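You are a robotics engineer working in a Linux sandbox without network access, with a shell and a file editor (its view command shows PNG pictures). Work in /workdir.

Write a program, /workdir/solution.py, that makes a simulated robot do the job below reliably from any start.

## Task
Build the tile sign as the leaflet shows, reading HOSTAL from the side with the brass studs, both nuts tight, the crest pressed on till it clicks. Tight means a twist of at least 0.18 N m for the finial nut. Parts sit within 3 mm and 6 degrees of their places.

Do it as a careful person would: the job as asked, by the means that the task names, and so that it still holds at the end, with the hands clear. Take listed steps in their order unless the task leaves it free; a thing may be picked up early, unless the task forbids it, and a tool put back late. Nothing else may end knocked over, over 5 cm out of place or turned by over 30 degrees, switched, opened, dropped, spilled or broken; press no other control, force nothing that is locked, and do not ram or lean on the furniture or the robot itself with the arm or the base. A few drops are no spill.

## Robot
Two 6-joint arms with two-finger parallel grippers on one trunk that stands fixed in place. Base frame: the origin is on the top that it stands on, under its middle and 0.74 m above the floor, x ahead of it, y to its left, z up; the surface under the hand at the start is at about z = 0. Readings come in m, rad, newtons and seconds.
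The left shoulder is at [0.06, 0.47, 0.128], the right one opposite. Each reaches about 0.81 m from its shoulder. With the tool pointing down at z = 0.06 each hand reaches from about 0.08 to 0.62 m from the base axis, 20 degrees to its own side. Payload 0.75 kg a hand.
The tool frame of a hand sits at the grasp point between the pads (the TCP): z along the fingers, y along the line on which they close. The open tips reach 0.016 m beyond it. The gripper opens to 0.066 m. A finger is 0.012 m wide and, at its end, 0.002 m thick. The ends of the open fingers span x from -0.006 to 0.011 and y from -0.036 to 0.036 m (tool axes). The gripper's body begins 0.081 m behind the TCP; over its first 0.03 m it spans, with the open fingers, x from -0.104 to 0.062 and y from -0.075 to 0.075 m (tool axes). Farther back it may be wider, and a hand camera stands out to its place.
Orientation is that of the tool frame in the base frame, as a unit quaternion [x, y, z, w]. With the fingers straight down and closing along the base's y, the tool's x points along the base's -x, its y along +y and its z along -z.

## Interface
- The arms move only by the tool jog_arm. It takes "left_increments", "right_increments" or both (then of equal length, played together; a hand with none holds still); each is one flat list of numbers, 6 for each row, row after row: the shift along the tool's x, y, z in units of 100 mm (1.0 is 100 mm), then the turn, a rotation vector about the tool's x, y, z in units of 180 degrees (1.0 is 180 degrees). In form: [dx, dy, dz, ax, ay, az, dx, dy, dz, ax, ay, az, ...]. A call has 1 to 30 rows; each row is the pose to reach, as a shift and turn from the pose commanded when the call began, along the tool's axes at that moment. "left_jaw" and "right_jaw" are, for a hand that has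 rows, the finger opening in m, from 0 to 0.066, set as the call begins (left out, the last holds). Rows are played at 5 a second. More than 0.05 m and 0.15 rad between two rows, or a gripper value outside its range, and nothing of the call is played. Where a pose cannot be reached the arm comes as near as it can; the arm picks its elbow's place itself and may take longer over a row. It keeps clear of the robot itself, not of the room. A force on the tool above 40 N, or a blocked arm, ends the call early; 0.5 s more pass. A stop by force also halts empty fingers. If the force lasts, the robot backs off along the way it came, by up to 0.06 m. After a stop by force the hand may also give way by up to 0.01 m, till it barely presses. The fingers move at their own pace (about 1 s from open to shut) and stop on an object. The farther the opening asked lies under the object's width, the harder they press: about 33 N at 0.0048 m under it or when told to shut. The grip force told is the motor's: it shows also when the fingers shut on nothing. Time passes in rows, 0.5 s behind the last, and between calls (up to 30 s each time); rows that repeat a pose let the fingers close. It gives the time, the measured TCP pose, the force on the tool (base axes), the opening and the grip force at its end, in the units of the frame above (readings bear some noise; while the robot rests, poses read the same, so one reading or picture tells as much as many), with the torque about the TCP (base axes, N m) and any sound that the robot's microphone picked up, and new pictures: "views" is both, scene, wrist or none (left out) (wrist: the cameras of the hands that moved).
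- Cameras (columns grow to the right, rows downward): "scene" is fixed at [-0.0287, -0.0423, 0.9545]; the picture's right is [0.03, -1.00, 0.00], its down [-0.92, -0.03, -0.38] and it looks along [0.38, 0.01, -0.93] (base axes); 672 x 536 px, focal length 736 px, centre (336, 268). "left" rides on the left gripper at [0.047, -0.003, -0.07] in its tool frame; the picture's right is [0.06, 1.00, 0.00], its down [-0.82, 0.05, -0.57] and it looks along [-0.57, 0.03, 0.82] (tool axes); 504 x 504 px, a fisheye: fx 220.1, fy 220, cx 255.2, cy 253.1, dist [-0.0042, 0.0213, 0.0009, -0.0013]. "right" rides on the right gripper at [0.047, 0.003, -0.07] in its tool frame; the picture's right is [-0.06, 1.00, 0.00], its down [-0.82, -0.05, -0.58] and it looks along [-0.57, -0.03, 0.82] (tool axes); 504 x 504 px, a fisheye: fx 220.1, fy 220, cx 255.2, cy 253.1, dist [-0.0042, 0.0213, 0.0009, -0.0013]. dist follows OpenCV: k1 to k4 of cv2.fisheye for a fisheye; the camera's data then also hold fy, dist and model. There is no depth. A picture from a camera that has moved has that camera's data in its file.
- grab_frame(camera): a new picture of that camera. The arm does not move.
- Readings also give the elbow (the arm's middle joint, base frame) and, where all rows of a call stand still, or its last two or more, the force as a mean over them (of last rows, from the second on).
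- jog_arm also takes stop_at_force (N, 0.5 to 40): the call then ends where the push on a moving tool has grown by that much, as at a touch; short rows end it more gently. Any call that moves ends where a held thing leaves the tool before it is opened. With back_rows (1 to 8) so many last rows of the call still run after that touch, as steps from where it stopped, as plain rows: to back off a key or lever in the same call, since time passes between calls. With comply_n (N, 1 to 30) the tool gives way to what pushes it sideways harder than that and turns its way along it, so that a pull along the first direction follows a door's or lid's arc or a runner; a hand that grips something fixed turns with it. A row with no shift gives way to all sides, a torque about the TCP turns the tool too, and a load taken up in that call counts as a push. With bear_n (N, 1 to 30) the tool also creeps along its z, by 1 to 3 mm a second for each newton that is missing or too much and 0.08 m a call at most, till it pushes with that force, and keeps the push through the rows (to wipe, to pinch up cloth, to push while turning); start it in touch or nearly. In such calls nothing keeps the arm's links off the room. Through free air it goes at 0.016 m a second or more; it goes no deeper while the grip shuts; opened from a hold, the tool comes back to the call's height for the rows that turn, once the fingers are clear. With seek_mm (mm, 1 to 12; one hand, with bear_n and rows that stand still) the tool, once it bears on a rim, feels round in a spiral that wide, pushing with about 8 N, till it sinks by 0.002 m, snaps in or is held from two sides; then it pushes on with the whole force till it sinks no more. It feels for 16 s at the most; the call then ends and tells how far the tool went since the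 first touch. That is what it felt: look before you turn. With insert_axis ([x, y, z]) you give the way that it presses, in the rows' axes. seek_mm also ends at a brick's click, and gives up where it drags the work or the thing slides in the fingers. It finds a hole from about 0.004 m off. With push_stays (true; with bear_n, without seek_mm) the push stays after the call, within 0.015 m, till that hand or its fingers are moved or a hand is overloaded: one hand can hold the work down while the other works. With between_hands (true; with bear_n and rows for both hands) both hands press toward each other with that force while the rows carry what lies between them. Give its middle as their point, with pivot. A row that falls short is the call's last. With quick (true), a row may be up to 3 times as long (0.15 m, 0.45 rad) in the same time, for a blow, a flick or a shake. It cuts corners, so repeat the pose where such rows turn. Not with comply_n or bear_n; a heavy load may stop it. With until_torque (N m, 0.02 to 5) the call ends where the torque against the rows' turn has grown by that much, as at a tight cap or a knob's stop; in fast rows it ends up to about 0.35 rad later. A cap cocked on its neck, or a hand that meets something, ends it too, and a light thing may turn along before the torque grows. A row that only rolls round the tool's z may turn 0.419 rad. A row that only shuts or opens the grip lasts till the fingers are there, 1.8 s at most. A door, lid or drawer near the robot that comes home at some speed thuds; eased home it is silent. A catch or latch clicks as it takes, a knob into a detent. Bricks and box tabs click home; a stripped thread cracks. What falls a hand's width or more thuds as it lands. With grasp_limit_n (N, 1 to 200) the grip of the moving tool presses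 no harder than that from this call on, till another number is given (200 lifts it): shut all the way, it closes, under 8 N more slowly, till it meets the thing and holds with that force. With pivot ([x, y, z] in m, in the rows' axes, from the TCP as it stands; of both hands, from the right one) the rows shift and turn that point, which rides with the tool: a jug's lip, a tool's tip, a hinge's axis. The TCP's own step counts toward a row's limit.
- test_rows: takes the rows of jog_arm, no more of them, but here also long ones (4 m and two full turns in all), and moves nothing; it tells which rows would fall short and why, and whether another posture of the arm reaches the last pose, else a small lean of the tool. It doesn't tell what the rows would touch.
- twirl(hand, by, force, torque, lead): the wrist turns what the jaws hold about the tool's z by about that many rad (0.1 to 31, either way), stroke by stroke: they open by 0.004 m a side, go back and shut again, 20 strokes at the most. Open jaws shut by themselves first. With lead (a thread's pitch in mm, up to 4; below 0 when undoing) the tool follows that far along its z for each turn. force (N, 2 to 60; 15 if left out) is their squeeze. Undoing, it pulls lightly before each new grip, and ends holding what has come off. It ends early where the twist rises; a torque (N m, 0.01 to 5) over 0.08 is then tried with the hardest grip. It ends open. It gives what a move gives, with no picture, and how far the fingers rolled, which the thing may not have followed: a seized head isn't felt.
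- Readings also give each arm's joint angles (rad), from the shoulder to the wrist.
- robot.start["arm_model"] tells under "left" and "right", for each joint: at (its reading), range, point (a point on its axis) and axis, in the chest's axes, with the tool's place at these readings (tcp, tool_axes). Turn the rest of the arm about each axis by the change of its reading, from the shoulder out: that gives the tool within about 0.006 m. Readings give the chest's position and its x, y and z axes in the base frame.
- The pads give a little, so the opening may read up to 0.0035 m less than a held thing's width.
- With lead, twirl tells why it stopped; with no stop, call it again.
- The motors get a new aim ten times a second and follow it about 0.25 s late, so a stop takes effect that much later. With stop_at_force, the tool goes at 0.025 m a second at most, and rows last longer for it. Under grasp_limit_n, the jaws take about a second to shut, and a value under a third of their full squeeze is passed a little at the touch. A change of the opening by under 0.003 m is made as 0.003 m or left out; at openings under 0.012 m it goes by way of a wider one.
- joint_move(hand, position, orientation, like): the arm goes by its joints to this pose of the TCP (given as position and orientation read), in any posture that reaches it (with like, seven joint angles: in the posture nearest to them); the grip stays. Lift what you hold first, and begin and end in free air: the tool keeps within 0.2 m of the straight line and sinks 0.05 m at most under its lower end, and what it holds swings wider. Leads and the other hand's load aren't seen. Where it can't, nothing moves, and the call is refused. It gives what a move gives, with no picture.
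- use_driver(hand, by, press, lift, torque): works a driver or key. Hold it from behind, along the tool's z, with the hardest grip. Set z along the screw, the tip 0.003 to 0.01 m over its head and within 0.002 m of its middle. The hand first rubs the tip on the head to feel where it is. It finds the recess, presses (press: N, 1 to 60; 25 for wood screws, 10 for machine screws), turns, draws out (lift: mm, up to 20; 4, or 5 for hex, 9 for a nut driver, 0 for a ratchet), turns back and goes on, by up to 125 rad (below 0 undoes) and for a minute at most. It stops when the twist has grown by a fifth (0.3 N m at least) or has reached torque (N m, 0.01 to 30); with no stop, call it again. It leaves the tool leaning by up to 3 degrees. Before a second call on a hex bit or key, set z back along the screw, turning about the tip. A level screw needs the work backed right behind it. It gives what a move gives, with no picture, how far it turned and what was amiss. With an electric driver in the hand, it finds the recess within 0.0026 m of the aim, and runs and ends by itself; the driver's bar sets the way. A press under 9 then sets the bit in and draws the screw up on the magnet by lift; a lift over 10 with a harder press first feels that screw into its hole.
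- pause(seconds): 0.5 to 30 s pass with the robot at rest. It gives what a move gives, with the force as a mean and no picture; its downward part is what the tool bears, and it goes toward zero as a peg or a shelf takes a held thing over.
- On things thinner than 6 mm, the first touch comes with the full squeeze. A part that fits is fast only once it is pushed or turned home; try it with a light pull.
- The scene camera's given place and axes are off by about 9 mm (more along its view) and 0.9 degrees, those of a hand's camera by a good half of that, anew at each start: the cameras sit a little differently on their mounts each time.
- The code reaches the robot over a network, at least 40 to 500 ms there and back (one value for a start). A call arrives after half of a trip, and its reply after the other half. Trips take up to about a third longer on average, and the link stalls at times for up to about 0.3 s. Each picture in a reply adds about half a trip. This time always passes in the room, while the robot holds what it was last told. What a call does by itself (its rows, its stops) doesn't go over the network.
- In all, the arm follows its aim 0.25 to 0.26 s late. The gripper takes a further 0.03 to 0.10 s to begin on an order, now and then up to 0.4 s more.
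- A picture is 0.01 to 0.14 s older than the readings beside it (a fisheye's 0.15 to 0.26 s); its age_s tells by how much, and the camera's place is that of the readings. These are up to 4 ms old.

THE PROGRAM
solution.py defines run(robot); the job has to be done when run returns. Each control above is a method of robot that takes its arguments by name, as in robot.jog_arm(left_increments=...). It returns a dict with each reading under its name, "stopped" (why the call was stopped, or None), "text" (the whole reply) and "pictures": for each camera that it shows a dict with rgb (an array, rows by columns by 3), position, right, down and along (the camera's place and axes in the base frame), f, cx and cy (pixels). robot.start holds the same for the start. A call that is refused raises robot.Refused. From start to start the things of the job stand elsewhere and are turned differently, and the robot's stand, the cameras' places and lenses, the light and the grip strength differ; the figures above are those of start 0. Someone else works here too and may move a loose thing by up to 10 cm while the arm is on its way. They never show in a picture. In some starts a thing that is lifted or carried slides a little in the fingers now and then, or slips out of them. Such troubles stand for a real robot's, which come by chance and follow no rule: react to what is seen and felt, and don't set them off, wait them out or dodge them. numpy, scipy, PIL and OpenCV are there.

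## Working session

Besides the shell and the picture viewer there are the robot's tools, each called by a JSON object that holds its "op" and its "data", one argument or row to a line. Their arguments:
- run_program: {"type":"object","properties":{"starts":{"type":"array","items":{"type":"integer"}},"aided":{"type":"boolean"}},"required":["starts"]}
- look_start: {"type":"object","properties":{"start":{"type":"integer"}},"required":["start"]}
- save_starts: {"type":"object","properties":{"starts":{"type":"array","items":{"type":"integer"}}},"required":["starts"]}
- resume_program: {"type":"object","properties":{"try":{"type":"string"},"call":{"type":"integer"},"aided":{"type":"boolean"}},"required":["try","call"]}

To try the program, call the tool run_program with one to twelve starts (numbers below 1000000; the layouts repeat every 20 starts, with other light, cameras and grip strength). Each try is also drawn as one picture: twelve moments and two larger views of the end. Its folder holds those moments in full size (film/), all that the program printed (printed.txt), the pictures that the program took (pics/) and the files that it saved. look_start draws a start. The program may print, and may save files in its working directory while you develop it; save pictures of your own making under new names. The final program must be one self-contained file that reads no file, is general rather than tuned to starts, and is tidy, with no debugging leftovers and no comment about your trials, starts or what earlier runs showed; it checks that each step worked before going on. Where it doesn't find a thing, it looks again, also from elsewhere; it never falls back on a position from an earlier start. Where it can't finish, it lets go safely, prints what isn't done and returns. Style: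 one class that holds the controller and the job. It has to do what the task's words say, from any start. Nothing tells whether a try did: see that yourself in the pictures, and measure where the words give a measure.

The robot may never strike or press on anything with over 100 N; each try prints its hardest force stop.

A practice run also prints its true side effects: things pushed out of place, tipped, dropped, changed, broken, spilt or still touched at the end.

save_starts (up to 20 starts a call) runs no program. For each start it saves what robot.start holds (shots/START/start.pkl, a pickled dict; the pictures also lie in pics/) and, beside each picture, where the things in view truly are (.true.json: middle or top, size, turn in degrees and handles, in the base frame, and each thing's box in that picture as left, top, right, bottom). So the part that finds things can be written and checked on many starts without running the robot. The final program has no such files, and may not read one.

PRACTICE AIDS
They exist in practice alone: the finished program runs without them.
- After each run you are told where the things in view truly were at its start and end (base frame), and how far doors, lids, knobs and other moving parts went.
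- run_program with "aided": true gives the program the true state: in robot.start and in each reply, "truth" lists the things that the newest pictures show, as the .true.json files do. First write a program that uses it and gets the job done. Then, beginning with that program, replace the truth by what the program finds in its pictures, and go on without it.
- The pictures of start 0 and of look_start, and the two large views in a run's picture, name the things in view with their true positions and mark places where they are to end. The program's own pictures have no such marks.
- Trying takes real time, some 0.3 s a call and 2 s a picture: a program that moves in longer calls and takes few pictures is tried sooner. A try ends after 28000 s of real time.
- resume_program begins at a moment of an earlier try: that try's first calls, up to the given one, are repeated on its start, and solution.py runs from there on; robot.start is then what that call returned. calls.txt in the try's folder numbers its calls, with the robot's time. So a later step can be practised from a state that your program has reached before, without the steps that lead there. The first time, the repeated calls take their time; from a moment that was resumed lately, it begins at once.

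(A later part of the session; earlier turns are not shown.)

```bash
cd /workdir; cat src/a_geo.py src/b_shapes.py
```

```text
"""Builds the HOSTAL tile sign with two arms, guided by the hand cameras.

Every part is modelled as a few convex solids. Parts are found by their colours, and a Kalman
filter then fits their edges in each picture, learning the arms' joint errors as it goes. A
search over grasps picks the way to each part's place: directly, by way of the board, or from
hand to hand. Shapes are written in millimetres; everything else is in metres and radians.
"""
import contextlib
import functools
import heapq
import itertools
from types import SimpleNamespace as Record

import cv2
import numpy as np
from scipy.spatial import ConvexHull
from scipy.spatial.transform import Rotation

X, Y, Z = np.eye(3)
MM, DEG = 0.001, np.pi / 180
TIGHT = 0.335    # N m, as read at the wrist with its friction; a nut needs 0.18
STROKE = 2.75   # the last joint's angle at either end of a stroke on a nut
LIFT = 0.04
TOUR = ((0.22, 0.11, 0.22, 0), (0.3, 0.11, 0.2, 35), (0.42, 0.25, 0.21, 10), (0.24, 0.3, 0.19, 40))


# ---------------------------------------------------------------------------------- geometry

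def unit(vectors):
    return vectors / np.maximum(np.linalg.norm(vectors, axis=-1, keepdims=True), 1e-12)


def pose(position=(0, 0, 0), rotation=np.eye(3)):
    """One 4 x 4 pose, or a stack of them."""
    position = np.asarray(position, float)
    result = np.zeros(np.broadcast_shapes(position.shape[:-1], rotation.shape[:-2]) + (4, 4))
    result[..., :3, :3], result[..., :3, 3], result[..., 3, 3] = rotation, position, 1
    return result


def turn(axis, angle=1.0):
    vectors = np.asarray(angle)[..., None] * axis
    matrices = Rotation.from_rotvec(vectors.reshape(-1, 3)).as_matrix()
    return pose(rotation=matrices.reshape(vectors.shape[:-1] + (3, 3)))


def tipped(axis, *degrees):
    return [turn(axis, angle * DEG) for angle in degrees]


def inverse(frame):
    back = np.swapaxes(frame[..., :3, :3], -1, -2)
    return pose(-(back @ frame[..., :3, 3:])[..., 0], back)


def apply(frame, points):
    return points @ np.swapaxes(frame[..., :3, :3], -1, -2) + (
        frame[:3, 3] if frame.ndim == 2 else frame[..., None, :3, 3])


def nudge(frame, step):
    """Shifts a frame by step[:3] and turns it about its own origin by step[3:]."""
    return pose(frame[..., :3, 3] + step[..., :3], (turn(step[..., 3:]) @ frame)[..., :3, :3])


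def difference(frame, start):
    """The step that nudges start onto frame."""
    rotation = frame[..., :3, :3] @ np.swapaxes(start[..., :3, :3], -1, -2)
    return np.concatenate([frame[..., :3, 3] - start[..., :3, 3],
                           Rotation.from_matrix(rotation).as_rotvec()], -1)


def tool_pose(position, along, across):
    """The tool frame with the fingers along one direction, closing nearly along another."""
    along = unit(np.asarray(along, float))
    side = unit(np.cross(across, along))
    return pose(position, np.stack([side, np.cross(along, side), along], -1))


def project(lens, points):
    """Fisheye pixels of points given in the camera's frame."""
    radius = np.maximum(np.hypot(points[..., 0], points[..., 1]), 1e-9)
    angle = np.arctan2(radius, points[..., 2])
    scale = angle * distortion(lens, angle) / radius
    return points[..., :2] * scale[..., None] * lens.focus + lens.centre


def sight_lines(lens, pixels):
    """Unit directions, in the camera's frame, of fisheye pixels."""
    flat = (pixels - lens.centre) / lens.focus
    angle = radius = np.maximum(np.linalg.norm(flat, axis=-1, keepdims=True), 1e-9)
    for _ in range(5):
        angle = radius / distortion(lens, angle)
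    return np.concatenate([flat * np.sin(angle) / radius, np.cos(angle)], -1)


def distortion(lens, angle):
    square = np.minimum(angle * angle, 2.2)
    k1, k2, k3, k4 = lens.terms
    return 1 + square * (k1 + square * (k2 + square * (k3 + square * k4)))


# -------------------------------------------------------------------------------------- arms

CHAIN = ((Z, (0, 0, 0)), (Y, (0.05955, 0, 0.3)), (Y, (0, 0, 0.3)),
         (Z, (0, 0, 0)), (Y, (0, 0, 0)), (Z, (0, 0, 0.1998)))
LOWEST = np.array([-2.4, -1.6, 0.46, -2.75, 0.3, -2.92])
HIGHEST = np.array([2.4, 1.17, 2.85, 2.75, 2.1, 2.92])
FRICTION = np.array([5, 11.5, 6, 1.5, 1.5, 4.5]) / 1000   # how far each joint trails its command
STIFFNESS = np.array([100, 220, 215, 70, 85, 22])         # N m for each radian beyond that


def read_pose(reply, hand):
    return pose(reply[hand + '_position'], Rotation.from_quat(reply[hand + '_orientation']).as_matrix())


def links(shoulder, joints):
    """The frames from the shoulder to the tool; frame i lies on the axis of joint i."""
    frames = [pose(shoulder)]
    for (axis, reach), angle in zip(CHAIN, np.moveaxis(joints, -1, 0)):
        frames.append(frames[-1] @ turn(axis, angle) @ pose(reach))
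    return frames


def joints_for(shoulder, tool):
    """Elbow-up joint angles for tool poses; out of reach gives a straight arm."""
    (ahead, _, up), fore, hand = CHAIN[1][1], CHAIN[2][1][2], CHAIN[5][1][2]
    upper, crook = np.hypot(ahead, up), np.arctan2(ahead, up)
    x, y, z = np.moveaxis(tool[..., :3, 3] - hand * tool[..., :3, 2] - shoulder, -1, 0)
    span, lean, heading = np.sqrt(x * x + y * y + z * z), np.arctan2(np.hypot(x, y), z), np.arctan2(y, x)
    first = lean - np.arccos(np.clip((upper**2 + span**2 - fore**2) / (2 * upper * span), -1, 1))
    second = lean + np.arccos(np.clip((fore**2 + span**2 - upper**2) / (2 * fore * span), -1, 1))
    rest = inverse(turn(Z, heading) @ turn(Y, second)) @ tool
    return np.stack([heading, first - crook, second - first + crook,
                     np.arctan2(rest[..., 1, 2], rest[..., 0, 2]),
                     np.arccos(np.clip(rest[..., 2, 2], -1, 1)),
                     np.arctan2(rest[..., 2, 1], -rest[..., 2, 0])], -1)


def evenly(shoulder, path, pace):
    """Postures along a path, so spaced that the tool goes `pace` at most from one to the next."""
    tools = links(shoulder, path)[-1]
    steps = np.linalg.norm(difference(tools[1:], tools[:-1]).reshape(-1, 2, 3), axis=2)
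    marks = np.r_[0, np.cumsum((steps * (1, 0.3)).max(1) + 1e-9)]
    wanted = np.linspace(0, marks[-1], int(marks[-1] / pace) + 2)
    return np.column_stack([np.interp(wanted, marks, angles) for angles in path.T])


def strain(joints):
    """How awkward a posture is; infinite beyond the joints' working range."""
    room = np.minimum(joints - LOWEST, HIGHEST - joints)
    cost = (np.maximum(1 - room / 0.35, 0) ** 2).sum(-1) + 0.03 * (joints[..., 3::2] ** 2).sum(-1)
    return np.where(room.min(-1) > 0, cost, np.inf)


# ------------------------------------------------------------------------------------ shapes

PAINTS = dict(
    unknown=(0, 0, 0), room=(150, 180, 180), table=(182, 135, 86), board=(200, 192, 160),
    wood=(192, 158, 104), paper=(250, 248, 230), iron=(70, 66, 58), sheen=(105, 102, 93),
    hole=(35, 33, 28), steel=(205, 205, 195), brass=(180, 143, 42), cobalt=(75, 95, 170),
    glaze=(232, 228, 210), clay=(165, 120, 82), cream=(235, 222, 190), H=(75, 88, 160),
    O=(245, 212, 70), S=(85, 160, 75), T=(235, 138, 62), A=(205, 72, 55), L=(155, 105, 165))
GLARE = np.array([195, 189, 174])
MATT = ('table', 'board', 'wood', 'clay')
PAINT = {name: index for index, name in enumerate(PAINTS)}
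COLOURS = np.array(list(PAINTS.values()), np.float32)

WORD = 'HOSTAL'
BOARD_TOP = 12 * MM
HOLDERS = ((5, 340), (55, -255), (5, -340), (-45, 255), (55, 255), (-45, -255))
PITCH, RAIL_TOP, POST_TOP, END_TOP, STUD_TOP, STUD_OUT = 56, 15, 73, 92, 109, 177
BAR_THICK, TENON_TOP, STEM_END = 6, 19, 41.8
LETTERS = dict(   # centre lines on a tile's face, from its lower left corner
    H=((15, 60), (15, 25), (15, 43), (35, 43), (35, 60), (35, 25)),
    O=((25, 60), (18, 55), (15, 43), (18, 31), (25, 25), (32, 31), (35, 43), (32, 55), (25, 60)),
    S=((33, 56), (25, 60), (17, 56), (18, 47), (32, 41), (33, 30), (25, 25), (17, 30)),
    T=((15, 60), (35, 60), (25, 60), (25, 25)),
    A=((15, 25), (25, 60), (35, 25), (32, 36), (18, 36)),
    L=((18, 60), (18, 25), (35, 25)))


def solid(corners, paint, faces=(), outlined=True):
    """A convex solid with samples of its edges and its skin; faces are (normal, other paint)."""
    corners = np.array(corners, float) * MM
    hull = ConvexHull(corners)
    planes, face = np.unique(hull.equations.round(7), axis=0, return_inverse=True)
    face = face.ravel()
    paints = np.full(len(planes), PAINT[paint])
    for normal, other in faces:
        paints[planes[:, :3] @ normal > 0.99] = PAINT[other]
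    edges = []
    for one, corner in np.ndindex(hull.neighbors.shape):
        sides = face[[one, hull.neighbors[one, corner]]]
        if sides[0] < sides[1]:
            start, end = corners[np.delete(hull.simplices[one], corner)]
            count = min(int(np.linalg.norm(end - start) / 0.0025) + 1, 110)
            edges += [(start + (end - start) * (k + 0.5) / count, unit(end - start), *planes[sides, :3])
                      for k in range(count)]
    triangles = corners[hull.simplices]
    areas = np.linalg.norm(np.cross(*(triangles[:, 1:] - triangles[:, :1]).swapaxes(0, 1)), axis=1) / 2
    count = int(np.clip(hull.area / 3e-5, 60, 700))
    chosen = np.searchsorted(np.cumsum(areas) / areas.sum(), (np.arange(count) + 0.5) / count)
    mix = np.random.default_rng(0).dirichlet(np.ones(3), count)
    skin = np.column_stack([np.einsum('nk,nkc->nc', mix, triangles[chosen]), planes[face[chosen], :3],
                            np.full(count, hull.area / count), paints[face[chosen]]])
    centre = (corners.min(0) + corners.max(0)) / 2
    return Record(corners=corners, planes=planes, paints=paints, edges=np.array(edges), skin=skin,
                  centre=centre, radius=np.linalg.norm(corners - centre, axis=1).max(),
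                  outlined=outlined and paint != 'unknown')


def box(x, y, z, paint, **options):
    return solid(list(itertools.product(x, y, z)), paint, **options)


def iron(x, y, z, **options):
    return box(x, y, z, 'iron', faces=[(Z, 'sheen')], **options)


def lathe(profile, paint, at=(0, 0, 0), axis=2, sides=24, **options):
    """A round solid from (radius, height) pairs."""
    angles = np.arange(sides) * 2 * np.pi / sides
    grow = 2 / (1 + np.cos(np.pi / sides))
    corners = [(grow * radius * np.cos(angle), grow * radius * np.sin(angle), height)
               for radius, height in profile for angle in angles]
    return solid(np.roll(corners, axis + 1, axis=1) + at, paint, **options)


def ball(radius, paint, at, sides=12):
    angles = np.linspace(0, np.pi, sides // 2 + 1)
    return lathe(list(zip(radius * np.sin(angles), radius * np.cos(angles))), paint, at, sides=sides)


def shape(*solids):
    """Solids joined into one rigid shape."""
    sizes = [len(each.planes) for each in solids]
    body = Record(solids=solids, planes=np.vstack([each.planes for each in solids]),
                  starts=np.cumsum([0] + sizes[:-1]),
                  centres=np.array([each.centre for each in solids]),
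                  radii=np.array([each.radius for each in solids]),
                  corners=np.vstack([each.corners for each in solids]),
                  edges=np.vstack([each.edges[:None if each.outlined else 0] for each in solids]))
    skin = np.vstack([each.skin for each in solids])
    body.skin = skin[distance(body, skin[:, :3] + 2e-5 * skin[:, 3:6]) > 0]
    points = np.vstack([body.corners] + [each.edges[:, 0] for each in solids] + [body.skin[:, :3]])
    body.points = points[np.unique(points // (4 * MM), axis=0, return_index=True)[1]]
    return body


def distance(body, points):
    """How far points lie outside a shape, a little less than true near its corners."""
    heights = points @ body.planes[:, :3].T + body.planes[:, 3]
    return np.maximum.reduceat(heights, body.starts, axis=1).min(1)


def gap(body, frame, points):
    """The least distance from a shape to points, counted up to 5 cm."""
    local = apply(inverse(frame), points)
    near = ((local > body.corners.min(0) - 0.05) & (local < body.corners.max(0) + 0.05)).all(1)
    return distance(body, local[near]).min(initial=0.05) if near.any() else 0.05


def board_shape():
    holders = [box((x - 8.7, x + 8.7), (y - 29.6, y + 29.6), (12, 25.3), 'wood') for x, y in HOLDERS]
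    rests = [box((-128, -82), (y - 5, y + 5), (12, 22), 'wood') for y in (-110, 110)]
    body = shape(box((-165, 165), (-420, 420), (0, 12), 'clay', faces=[(Z, 'board')]), *holders, *rests)
    body.points = body.points[body.points[:, 2] > BOARD_TOP + MM]
    return body


def leaflet_shape():
    corners = [(x, y, z) for x, z in ((-96, 0), (46, 265), (96, 0)) for y in (-210, 210)]
    return shape(solid(corners, 'paper'))


def stand_shape():
    """The brass studs are on the -x side, and the word runs toward -y."""
    solids = [iron((-34.8, 34.8), (-191.8, 191.8), (0, 6.8)), iron((-7.4, 7.4), (-183.8, 183.8), (6.8, RAIL_TOP))]
    flanges = ((-7.4, -5.3), (5.3, 7.4))
    for y in PITCH * np.arange(-2, 3):
        solids += [iron(x, (y - 6, y + 6), (RAIL_TOP, POST_TOP)) for x in flanges]
        solids.append(iron((-5.3, 5.3), (y - 2.4, y + 2.4), (RAIL_TOP, 66), outlined=False))
    for end in (-1, 1):
        solids += [iron(x, (end * 162, end * 175), (RAIL_TOP, END_TOP)) for x in flanges]
        solids += [iron((-7.4, 7.4), (end * 175, end * 183.8), (RAIL_TOP, END_TOP)),
                   iron((-5.3, 5.3), (end * 165.6, end * 175), (RAIL_TOP, 84), outlined=False),
                   lathe(((2.8, END_TOP), (2.8, STUD_TOP)), 'steel', (0, end * STUD_OUT, 0), sides=12)]
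    return shape(*solids, *[ball(3, 'brass', (-25, y, 6.8), sides=8) for y in (-140, 0, 140)])


def bar_shape():
    holes = [lathe(((3.8, 5), (3.8, BAR_THICK + 0.05)), 'hole', (0, y, 0), sides=16)
             for y in (-STUD_OUT, STUD_OUT)]
    return shape(iron((-10, 10), (-190, 190), (0, BAR_THICK)),
                 iron((-2.5, 2.5), (-5, 5), (BAR_THICK, TENON_TOP)), *holes)


def tile_shape(letter):
    """The letter is on the -x face, inside a border of the tile's own colour."""
    return shape(box((-4, 4), (-24.9, 24.9), (0, 75), 'glaze', faces=[(X, 'clay')]),
                 box((-4.03, -3), (-24.3, 24.3), (0.7, 74.3), letter),
                 box((-4.06, -3), (-18, 18), (7, 68), 'cream'))


def tile_print(letter):
    """A tile's face, a pixel to the millimetre: the letter, and the flower with its leaves at the foot."""
    face = np.full((76, 51, 3), PAINTS['cream'], np.float32)
    cv2.polylines(face, [np.array(LETTERS[letter])], False, (65, 65, 120), 3)
    cv2.line(face, (14, 16), (36, 16), (120, 155, 95), 2)
    cv2.circle(face, (25, 16), 4, PAINTS[letter], -1)
    return cv2.GaussianBlur(face, (0, 0), 1.3)


def nut_shape():
    return shape(lathe(((13, 0), (13, 13)), 'brass'),
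                 lathe(((6, 13), (6, 17)), 'brass', sides=12, outlined=False),
                 ball(7.2, 'brass', (0, 0, 23), sides=16))


def crest_shape():
    """Both faces show the flower; the origin is the middle of the disc."""
    rim = ((25.3, -6.45), (27, -3.3), (27.6, 0), (27, 3.3), (25.3, 6.45))
    rings = ((24.5, 'cobalt'), (21.6, 'glaze'), (19, 'cobalt'), (9.3, 'T'))
    return shape(lathe(rim, 'cobalt', axis=0, sides=32, faces=[(X, 'glaze'), (-X, 'glaze')]),
                 lathe(((11.5, -STEM_END), (11.5, -23.5)), 'cobalt'),
                 *[lathe(((radius, -6.48 - 0.03 * layer), (radius, 6.48 + 0.03 * layer)), paint, axis=0, sides=40,
                         outlined=radius > 20) for layer, (radius, paint) in enumerate(rings)])


def robot_shape(shoulders):
    """The arms' feet and the camera pole between them."""
    solids = [lathe(((60, 0), (60, 900)), 'unknown', sides=8)]
    for x, y, z in np.array(shoulders) / MM:
        solids += [lathe(((120, 0), (120, 14)), 'unknown', (x, y, 0), sides=8),
                   lathe(((75, 0), (75, z - 40)), 'unknown', (x, y, 0), sides=8)]
    return shape(*solids)


@functools.lru_cache(maxsize=None)
def hand_shape(opening_mm):
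    """The gripper's body, and its fingers if an opening is given."""
    solids = [box((-40, 42), (-78, 78), (-112, -78), 'unknown'),
              box((40, 66), (-12, 12), (-110, -65), 'unknown'),
              box((-106, -40), (-25, 25), (-152, -98), 'unknown'),
              box((-40, 42), (-40, 40), (-235, -112), 'unknown')]
    tip, knuckle, root = (-2.5, 8.5, 2, 16), (-21, 20, 24, -34), (-32, 32, 26, -55)
    for side in (-1, 1) if opening_mm is not None else ():
        for sections in ((tip, knuckle), (knuckle, root, (-32, 32, 26, -80))):
            solids.append(solid([(x, side * (opening_mm / 2 + y), z) for back, front, thick, z in sections
                                 for x in (back, front) for y in (0, thick)], 'unknown'))
    return shape(*solids)


LIMB = shape(box((-35, 35), (-35, 35), (-330, 0), 'unknown'))

# The fingers' outline in the hand's own camera: ends (x, y from the inner face, z) and span used.
FINGER_OUTLINE = (((17.6, 24.1, -34.1), (7.8, 2, 15.2), np.linspace(0.25, 0.96, 30)),
                  ((8.1, 0, 15.95), (-2.1, 0, 15.95), np.linspace(0.15, 0.85, 10)),
                  ((-2.1, 0, 15.95), (-28.1, 7.25, -55.1), np.linspace(0.04, 0.85, 40)))


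# ---------------------------------------------------------------------------------- pictures

def cast(scene, eye, directions):
    """Depth, paint and shaded colour of what each ray meets among (shape, pose) pairs."""
    depth = eye[2] / np.maximum(-directions[:, 2], 1e-3)
    ground = eye[:2] + depth[:, None] * directions[:, :2]
    on_table = (np.abs(ground - (0.3, 0)) < (0.42, 0.6)).all(1)
    paint = np.where(on_table, PAINT['table'], PAINT['room'])
    upward = np.ones(len(directions))
    for body, frame in scene:
        origin, local = apply(inverse(frame), eye), directions @ frame[:3, :3]
        toward = body.centres - origin
        near = (toward @ local.T) ** 2 > ((toward ** 2).sum(1) - body.radii ** 2)[:, None]
        for each, passing in zip(body.solids, near):
            rays = np.flatnonzero(passing)
            if len(rays):
                slope = local[rays] @ each.planes[:, :3].T + 1e-12
                crossing = -(each.planes[:, :3] @ origin + each.planes[:, 3]) / slope
                entering = np.where(slope < 0, crossing, -np.inf)
                entry, face = entering.max(1), entering.argmax(1)
                hit = (entry > 0) & (entry < np.where(slope > 0, crossing, np.inf).min(1)) & (entry < depth[rays])
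                rays, face = rays[hit], face[hit]
                depth[rays], paint[rays] = entry[hit], each.paints[face]
                upward[rays] = each.planes[face, :3] @ frame[2, :3]
    return depth, paint, shaded(paint, upward)


def shaded(paint, upward):
    return COLOURS[paint] * (0.78 + 0.22 * np.clip(upward, -0.5, 1))[..., None]


def sample(image, pixels):
    """Reads an image between its pixels; outside it reads zero."""
    grid = pixels.reshape(len(pixels), -1, 2).astype(np.float32)
    return cv2.remap(image, grid, None, cv2.INTER_LINEAR).reshape(pixels.shape[:-1] + image.shape[2:])


def tint(colour):
    """Colour coordinates in which hue counts for more than brightness."""
    red, green, blue = np.moveaxis(np.asarray(colour, np.float32), -1, 0)
    total = red + green + blue + 20
    return np.stack([(red - green) / total, (green - blue) / total, 0.08 * np.log(total)], -1)


def misfit(tints, paint):
    """How far each pixel's tint lies from a paint's, glare on glossy paints allowed for."""
    shares = (0, 0.15) if list(PAINTS)[paint] in MATT else (0, 0.25, 0.5)
    shades = [tint((1 - share) * 0.9 * COLOURS[paint] + share * GLARE) for share in shares]
    return np.sqrt(np.min([cv2.transform((tints - shade) ** 2, np.ones((1, 3))) for shade in shades], axis=0))


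def search_edges(image, free, edges, reach):
    """Looks across each expected edge for its step in colour; what a shadow could also make counts for less.

    Gives the offsets, which were found, and where a step of any colour lies right on the edge.
    """
    span = np.ceil(reach.max()) + 1.5
    offsets = np.arange(-span, span + 0.1, 0.5)
    lines = edges.pixels[:, None] + offsets[:, None] * edges.normals[:, None]
    along = edges.normals[:, None, ::-1] * (1, -1)
    colours = sum(sample(image, lines + side * along) for side in (-1, 0, 1)) / 3
    filters = unit(edges.steps - 0.75 * (edges.steps * edges.hues).sum(1, keepdims=True) * edges.hues)
    strength = (edges.steps * filters).sum(1)
    level = np.einsum('nsc,nc->ns', colours, filters / strength[:, None])
    rise = (level[:, 4:] - level[:, :-4] + 0.5 * (level[:, 3:-1] - level[:, 1:-3])) / 1.3
    before, here, after, offsets = rise[:, :-2], rise[:, 1:-1], rise[:, 2:], offsets[3:-3]
    peaks = (here >= before) & (here > after) & (np.abs(offsets) <= reach[:, None])
    peaks &= sample(free, lines[:, 3:-3]) > 0.99
    merit = np.where(peaks, np.minimum(here, 1) * np.exp(-0.5 * (offsets / reach[:, None]) ** 2), -1)
    best = np.arange(len(merit)), merit.argmax(1)
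    bend = np.minimum(before[best] - 2 * here[best] + after[best], -1e-6)
    found = (merit[best] > 0) & (here[best] > 0.2) & (here[best] * strength > 6)
    contrast = np.linalg.norm(colours[:, 5:-1] - colours[:, 1:-5], axis=2) * (np.abs(offsets) < 2.8)
    visible = (contrast.max(1) > 20) & (np.abs(offsets[contrast.argmax(1)]) < 1.3)
    return np.where(found, offsets[best[1]] + 0.25 * (before[best] - after[best]) / bend, 0), found, visible
```

```bash
cd /workdir; cat src/c_grasps.py
```

```text
# ------------------------------------------------------------------------------------ grasps

def pinches(point, along, across, width, depth, cost, final, aside=3):
    """Two grasps of a point `depth` short of the fingertips, with the camera on either side.

    A final grasp is one with which the part can be fitted to the sign.
    """
    return [Record(pose=tool_pose(np.multiply(point, MM), along, flip * across) @ pose(
        np.array([-aside, 0, depth - 16]) * MM), width=width * MM, cost=cost, final=final) for flip in (1, -1)]


def slanted(axis, degrees):
    """Straight down, turned about an axis."""
    return apply(turn(axis, degrees * DEG), -Z)


def tile_grasps():
    grasps = []
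    pads = ((0, 63), (11, 63), (-11, 63), (12, 45), (-12, 45), (12, 25), (-12, 25), (0, 12))
    for (y, z), tilt in itertools.product(pads, range(-180, 180, 15)):
        inward = slanted(X, tilt) @ unit(np.array([0, -y, 37.5 - z]))
        if inward > 0.4:
            grasps += pinches((0, y, z), slanted(X, tilt), X, 8, 10, 0.5 * (1 - inward) + abs(y) / 100, z > 60)
    for z, tilt in itertools.product((18, 37, 57), (-120, -90, -60, 60, 90, 120)):
        grasps += pinches((0, 0, z), slanted(Y, tilt), Y, 49.8, 2, 0.5, False)
    return grasps


def bar_grasps():
    grasps = []
    for y, tilt, depth in itertools.product((0, -20, 20), (0, -15, 15, -30, 30, 150, 180, -150), (7, 2)):
        grasps += pinches((0, y, 3), slanted(X, tilt), X, 20, depth,
                          abs(y) / 20 + 2 * abs(np.sin(tilt * DEG)) + 4 * (depth < 7), abs(tilt) < 90)
    return grasps


def nut_grasps():
    grasps = []
    for spin, tilt in itertools.product(turn(Z, np.arange(12) * 30 * DEG), (0, 30, 45, 60, 90, 116, 135)):
        grasps += pinches((0, 0, 7), apply(spin, slanted(Y, tilt)), apply(spin, Y), 26,
                          np.interp(tilt, (0, 45, 90), (3.5, 2.5, 6)), 0, tilt == 0, aside=3 * (tilt > 0))
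    return grasps


def crest_grasps():
    grasps = []
    for tilt, spin in itertools.product(range(-135, 136, 15), (0, -30, 30, -60, 60)):
        about = turn(X, spin * DEG)
        grasps += pinches((0, 0, 0), apply(about, slanted(Y, tilt)), apply(about, Y), 55, 3.5,
                          abs(spin) / 60, spin == 0 and abs(tilt) <= 60)
    for spin in (0, -30, 30):
        grasps += pinches(-14 * slanted(X, spin), slanted(X, spin), X, 13, 9, abs(spin) / 60, True)
    return grasps
```

```bash
cd /workdir; sed -n 1,290p src/d_see.py
```

```text
class SignBuilder:
    """The controller and the job.

    A step that goes wrong raises RuntimeError; the part is then looked for and tried anew.
    """

    def __init__(self, robot):
        self.robot = robot
        self.random = np.random.default_rng(0)
        self.doubt = np.zeros((0, 0))   # covariance of all that the filter estimates
        self.arms = [self.new_arm(name) for name in ('left', 'right')]
        self.robot_body = robot_shape([arm.shoulder for arm in self.arms])
        self.spare_slots = self.new_slots([0] * 7)
        self.views = []
        self.sounds = []
        self.things = []
        either_way = turn(Z, np.array([0, np.pi]))
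        self.board = self.new_thing('board', board_shape(), 'board')
        self.leaflet = self.new_thing('leaflet', leaflet_shape(), 'paper')
        self.stand = self.new_thing('stand', stand_shape(), 'sheen')
        self.bar = self.new_thing('bar', bar_shape(), 'sheen', grasps=bar_grasps(), falls=tipped(Y, 180),
                                  homes=pose(END_TOP * MM * Z) @ either_way)
        self.tiles = [self.new_thing(letter, tile_shape(letter), letter, grasps=tile_grasps(), rise=0.09,
                                     rests=tipped(Y, 90, -90), falls=tipped(X, 0, 90, -90),
                                     homes=pose(np.array([[0, (2.5 - slot) * PITCH, RAIL_TOP]]) * MM))
                      for slot, letter in enumerate(WORD)]
        self.crest = self.new_thing('crest', crest_shape(), 'cobalt', grasps=crest_grasps(),
                                    rests=tipped(Y, 97, 82), falls=tipped(Y, 0), seats=tipped(Y, 97),
                                    homes=pose((END_TOP + BAR_THICK + STEM_END) * MM * Z) @ either_way)
        self.nuts = [self.new_thing(name, nut_shape(), 'brass', grasps=nut_grasps(),
                                    rests=tipped(Y, 0, 116), seats=tipped(Y, 0, 116))
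                     for name in ('first nut', 'second nut')]
        self.take_readings(robot.start)

    # ------------------------------------------------------------------------ what is believed

    def new_slots(self, spread):
        """Makes room in the filter for quantities with this uncertainty."""
        known = len(self.doubt)
        self.doubt = np.pad(self.doubt, (0, len(spread)))
        self.doubt[known:, known:] = np.diag(np.square(spread))
        return np.arange(known, len(self.doubt))

    def new_arm(self, name):
        start = self.robot.start
        model, picture = start['arm_model'][name], start['pictures'][name]
        mirror = model['axis'][0][2]
        arm = Record(name=name, parent=None, side=-mirror, signs=np.array([mirror, 1, 1, mirror, 1, mirror]),
                     shoulder=np.add(start['chest position'], model['point'][1]),
                     slots=self.new_slots([0.03] * 6), offset=np.zeros(6), joints=None, opening=0,
                     aim=None, width=0, droop=np.zeros(6), heading=np.zeros(6), synced=False, holding=None)
        tool = read_pose(start, name)
        axes = Rotation.from_matrix(np.column_stack([picture[key] for key in ('right', 'down', 'along')]))
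        lens = Record(focus=np.array([picture['f'], picture['fy']]), terms=picture['dist'],
                      centre=np.array([picture['cx'], picture['cy']]) - 0.5)
        arm.camera = Record(parent=arm, pose=inverse(tool) @ pose(picture['position'], axes.as_matrix()),
                            slots=self.new_slots([4 * MM] * 3 + [0.5 * DEG] * 3 + [0.3]),
                            lens=lens, gain=np.ones(3), bloom=0.4)
        return arm

    def new_thing(self, name, body, paint, **traits):
        """A thing to keep track of.

        It is found in one of its rests or, once it has tumbled, its falls, and may be set down
        in its seats. Its homes are its right poses on the stand, entered from `rise` above.
        """
        thing = Record(name=name, shape=body, paint=paint, rests=tipped(Y, 0), falls=tipped(Y), seats=tipped(Y),
                       grasps=(), homes=None, rise=LIFT, parent=None, pose=None, slots=self.new_slots([0] * 6),
                       samples=0, support=0.0, doubted=0, upright=1.0, tumbled=False, brought=False, fitted=False)
        vars(thing).update(traits)
        self.things.append(thing)
        return thing

    def known(self):
        return [thing for thing in self.things
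                if thing.pose is not None and (thing.parent is not self.stand or self.stand.pose is not None)]

    def frame(self, item):
        """The believed pose, in the base frame, of a tool, a camera or a thing."""
        if item is None:
            return pose()
        if hasattr(item, 'shoulder'):
            return links(item.shoulder, item.joints + item.offset)[-1]
        return self.frame(item.parent) @ item.pose

    def sensitivity(self, item):
        """The twist, about the base's origin, that each filter slot gives an item."""
        if item is None:
            return np.zeros((6, len(self.doubt)))
        twists = self.sensitivity(item.parent)
        if hasattr(item, 'shoulder'):
            for slot, (axis, _), frame in zip(item.slots, CHAIN, links(item.shoulder, item.joints + item.offset)):
                spin = frame[:3, :3] @ axis
                twists[:, slot] = np.r_[np.cross(frame[:3, 3], spin), spin]
        else:
            axes = self.frame(item.parent)[:3, :3]
            twists[:3, item.slots[:6]] = np.hstack([axes, np.cross(self.frame(item)[:3, 3], axes.T).T])
            twists[3:, item.slots[3:6]] = axes
        return twists

    def put(self, thing, parent, frame, shift_mm, turn_deg):
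        """Believes from now on that the thing rides on the parent, at about this base-frame pose."""
        thing.parent, thing.pose = parent, inverse(self.frame(parent)) @ frame
        self.doubt[thing.slots] = self.doubt[:, thing.slots] = 0
        self.unsettle(thing, shift_mm, turn_deg)

    def unsettle(self, thing, shift_mm, turn_deg):
        """Allows for a small move of the thing, along and about its parent's axes."""
        spread = np.r_[np.ones(3) * shift_mm * MM, np.ones(3) * turn_deg * DEG]
        self.doubt[thing.slots, thing.slots] += spread ** 2

    def loosen(self, thing, shift_mm):
        """Allows for a resting thing's slide by that much, and for a matching turn."""
        size = np.linalg.norm(np.ptp(thing.shape.corners, axis=0)) / 3
        rock = 0.02 if thing is self.stand else 1 if thing.tumbled else 0.3
        self.unsettle(thing, shift_mm * np.array([1, 1, rock]), shift_mm * MM / size / DEG * np.array([rock, rock, 1]))

    def lose(self, thing, reason):
        """Gives up a thing's place and the step at hand; a part may now lie any way up."""
        thing.pose, thing.tumbled = None, thing is not self.stand
        raise RuntimeError(reason)

    def take_readings(self, reply):
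        for arm in self.arms:
            joints = joints_for(arm.shoulder, read_pose(reply, arm.name))
            if arm.joints is not None:
                travel = np.abs(joints - arm.joints).sum()
                self.doubt[arm.slots, arm.slots] += 0.003 ** 2 * travel + min(travel, 0.0007) ** 2
            arm.joints, arm.opening = joints, reply[arm.name + '_opening']
        self.sounds.append(reply.get('heard') or '')
        return reply

    def other(self, arm):
        return self.arms[arm is self.arms[0]]

    def floor(self, points):
        """The height of the board or the table under points."""
        if self.board.pose is None:
            return np.zeros(points.shape[:-1])
        local = apply(inverse(self.board.pose), points)
        on_board = (np.abs(local[..., :2]) < self.board.shape.corners[:, :2].max(0)).all(-1)
        return (points - local)[..., 2] + BOARD_TOP * on_board

    def arm_parts(self, arm):
        """The hand, forearm and upper arm as (shape, pose) pairs."""
        frames = links(arm.shoulder, arm.joints + arm.offset)
        return [(hand_shape(round(arm.opening / MM)), frames[-1]), (LIMB, frames[3]), (LIMB, frames[2])]

    def scene(self, view, without=None):
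        """All that a view may show, as (shape, pose) pairs."""
        return [(thing.shape, self.frame(thing)) for thing in self.known() if thing is not without] + view.robot

    # --------------------------------------------------------------------------------- seeing

    def look(self, arm):
        """Takes a picture with a hand's camera and corrects all beliefs by it."""
        picture, camera = self.robot.grab_frame(camera=arm.name)['pictures'][arm.name], arm.camera
        view = Record(arm=arm, camera=camera, image=picture['rgb'].astype(np.float32))
        if arm.holding is None and arm.opening > 0.05:
            view.free = np.ones(view.image.shape[:2], np.float32)
            self.refine(view, lambda: self.finger_edges(arm))
        view.robot = [(self.robot_body, pose())] + self.arm_parts(arm)[:1] + self.arm_parts(self.other(arm))
        _, paint, colour = self.render(view)
        view.free = self.open_area(view, paint)
        board = (paint == PAINT['board']) & (view.free[1::3, 1::3] > 0)
        if board.sum() > 300:
            camera.gain = np.median(colour[board] / (view.image[1::3, 1::3][board] + 1), axis=0)
        view.image *= camera.gain.astype(np.float32)
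        anchor = None
        if self.board.pose is not None:
            for thing in self.known():
                self.unsettle(thing, 0.05, 0.02)
            self.judge(self.refine(view, lambda: self.thing_edges(view, self.known())))
            anchor = self.board
        view.camera = Record(parent=anchor, pose=inverse(self.frame(anchor)) @ self.frame(camera),
                             slots=self.spare_slots, lens=camera.lens, bloom=camera.bloom)
        self.views = self.views[-11:] + [view]
        for thing in self.known():
            if thing is self.stand or hasattr(thing.parent, 'shoulder'):
                self.track(thing, view)
        return view

    def read_print(self, tile, view):
        """How much better a tile's print matches as believed than upside down; zero if it does not show."""
        rows, columns = np.mgrid[11:65, 11:40].reshape(2, -1)
        frame, camera = self.frame(tile), self.frame(view.camera)
        lines = apply(frame, np.column_stack([np.full(len(rows), -4), 25 - columns, rows]) * MM) - camera[:3, 3]
        pixels, ranges = project(view.camera.lens, lines @ camera[:3, :3]), np.linalg.norm(lines, axis=1)
        shown = (sample(view.free, pixels) > 0.99) & (lines @ frame[:3, 0] > 1.3 * ranges ** 2) & (
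            cast(self.scene(view), camera[:3, 3], unit(lines))[0] > ranges - MM)
        if shown.mean() < 0.5:
            return 0
        face = tile_print(tile.name)
        colours = np.log(np.add(20, [sample(view.image, pixels), face[rows, columns], face[75 - rows, 50 - columns]]))
        seen, *prints = (colours[:, shown] - colours[:, shown].mean(1, keepdims=True)).reshape(3, -1)
        (upright, flipped), *_ = np.linalg.lstsq(np.transpose(prints), seen, rcond=None)
        if upright + flipped < 0.3 or np.corrcoef(seen, np.dot((upright, flipped), prints))[0, 1] < 0.65:
            return 0
        return 1.5 * np.clip((upright - flipped) / (upright + flipped), -1, 1)

    def heed_print(self, tile, views):
        """Adds up what views show of a tile's print; turns the belief upside down if that fits better."""
        tile.upright += sum(self.read_print(tile, view) for view in views)
        if tile.upright >= 0:
            return False
        self.put(tile, tile.parent, self.frame(tile) @ pose(75 * MM * Z) @ turn(X, np.pi), 1, 1)
        tile.upright = -tile.upright
        return True

    def track(self, thing, view):
        """Fits a thing more widely where its edges no longer show as expected: it may have slid.

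        The stand's dark edges show poorly and are easily taken for shadows, so it is slower to follow.
        """
        clear_view = thing.parent is self.other(view.arm)
        samples, support = (100, 0.5) if thing is self.stand else (25, 0.9 if clear_view else 0.7)
        for spread in (3, 6, 12):
            if thing.samples < samples or thing.support > support:
                break
            wanted, doubt = max(thing.support + min(0.15, 0.4 * (1 - thing.support)), 0.6), self.doubt.copy()
            beliefs = [(item, dict(vars(item))) for item in (*self.things, *self.arms, *(a.camera for a in self.arms))]
            if thing.parent is self.board:
                self.loosen(thing, spread)
            else:
                self.unsettle(thing, spread * np.array([1, 0.1, 1]), spread * np.array([0.1, 1.5, 0.1]))
            self.judge(self.fit_alone(thing, view))
            if thing.support < wanted or thing.samples < samples:
                self.doubt = doubt
                for item, belief in beliefs:
                    vars(item).update(belief)

    def expect(self, thing, share):
        """Gives up a thing's place if less than a share of its edges showed in the last picture.

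        Glare may hide edges too, so less is asked of a thing that has been looked for anew.
        """
        if thing.samples >= 25 and thing.support < share / (1 + thing.doubted):
            thing.doubted += 1
            self.lose(thing, f'the {thing.name} is not where it was seen')

    def render(self, view, without=None):
        """What every third pixel should show: depth, paint and colour."""
        rows, columns = np.indices(view.image.shape[:2])[:, 1::3, 1::3]
        lines = sight_lines(view.camera.lens, np.column_stack([columns.ravel(), rows.ravel()]))
        eye = self.frame(view.camera)
        layers = cast(self.scene(view, without), eye[:3, 3], lines @ eye[:3, :3].T)
        return [layer.reshape(rows.shape + layer.shape[1:]) for layer in layers]

    @staticmethod
    def open_area(view, paint):
        """The pixels within the lens's circle that do not show the robot."""
        height, width = view.image.shape[:2]
        free = cv2.erode((paint != PAINT['unknown']).astype(np.float32), np.ones((3, 3)))
        rows, columns = np.indices((height, width))
        return cv2.resize(free, (width, height), interpolation=cv2.INTER_NEAREST) * (
            np.hypot(rows - height / 2, columns - width / 2) < 0.484 * width)

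    def in_picture(self, camera, points, tangents):
        """Pixels of edge points, and the edges' normals there."""
        to_camera = inverse(self.frame(camera))
        pixels = project(camera.lens, apply(to_camera, points))
        along = unit(project(camera.lens, apply(to_camera, points + 1e-4 * tangents)) - pixels)
        return pixels, along[:, ::-1] * (-1, 1)

    def finger_edges(self, arm):
        """The open fingers' outline, which tells how the camera sits on the hand."""
        points, tangents = [], []
        for side, (start, end, shares) in itertools.product((-1, 1), FINGER_OUTLINE):
            start, end = (np.array([start, end]) * MM + Y * arm.opening / 2) * (1, side, 1)
            points.append(start + shares[:, None] * (end - start))
            tangents.append(np.tile(side * unit(end - start), (len(shares), 1)))
        tool = self.frame(arm)
        points = apply(tool, np.vstack(points))
        pixels, normals = self.in_picture(arm.camera, points, np.vstack(tangents) @ tool[:3, :3].T)
        return Record(owners=[arm], owner=np.zeros(len(points), int), points=points, pixels=pixels,
                      normals=normals, steps=np.tile((70.0, 60, 50), (len(points), 1)), hues=np.zeros(3), glow=0)

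    def thing_edges(self, view, things):
        """Samples of the things' edges that should show, each with its expected step in colour."""
        camera, scene = self.frame(view.camera), self.scene(view)
        eye = camera[:3, 3]
        edges = np.vstack([thing.shape.edges @ frame[:3, :3].T + np.outer((1, 0, 0, 0), frame[:3, 3])
                           for thing, frame in zip(things, map(self.frame, things))])
        owner = np.repeat(np.arange(len(things)), [len(thing.shape.edges) for thing in things])
        facing = np.einsum('nkc,nc->nk', edges[:, 2:], eye - edges[:, 0]) > 0
        sharp = (edges[:, 2] * edges[:, 3]).sum(1) < 0.6
        kept = np.flatnonzero((facing[:, 0] != facing[:, 1]) | (facing[:, 0] & sharp))
        pixels, normals = self.in_picture(view.camera, edges[kept, 0], edges[kept, 1])
        shown = sample(view.free, pixels) > 0.99
        lines = edges[kept[shown], 0] - eye
```

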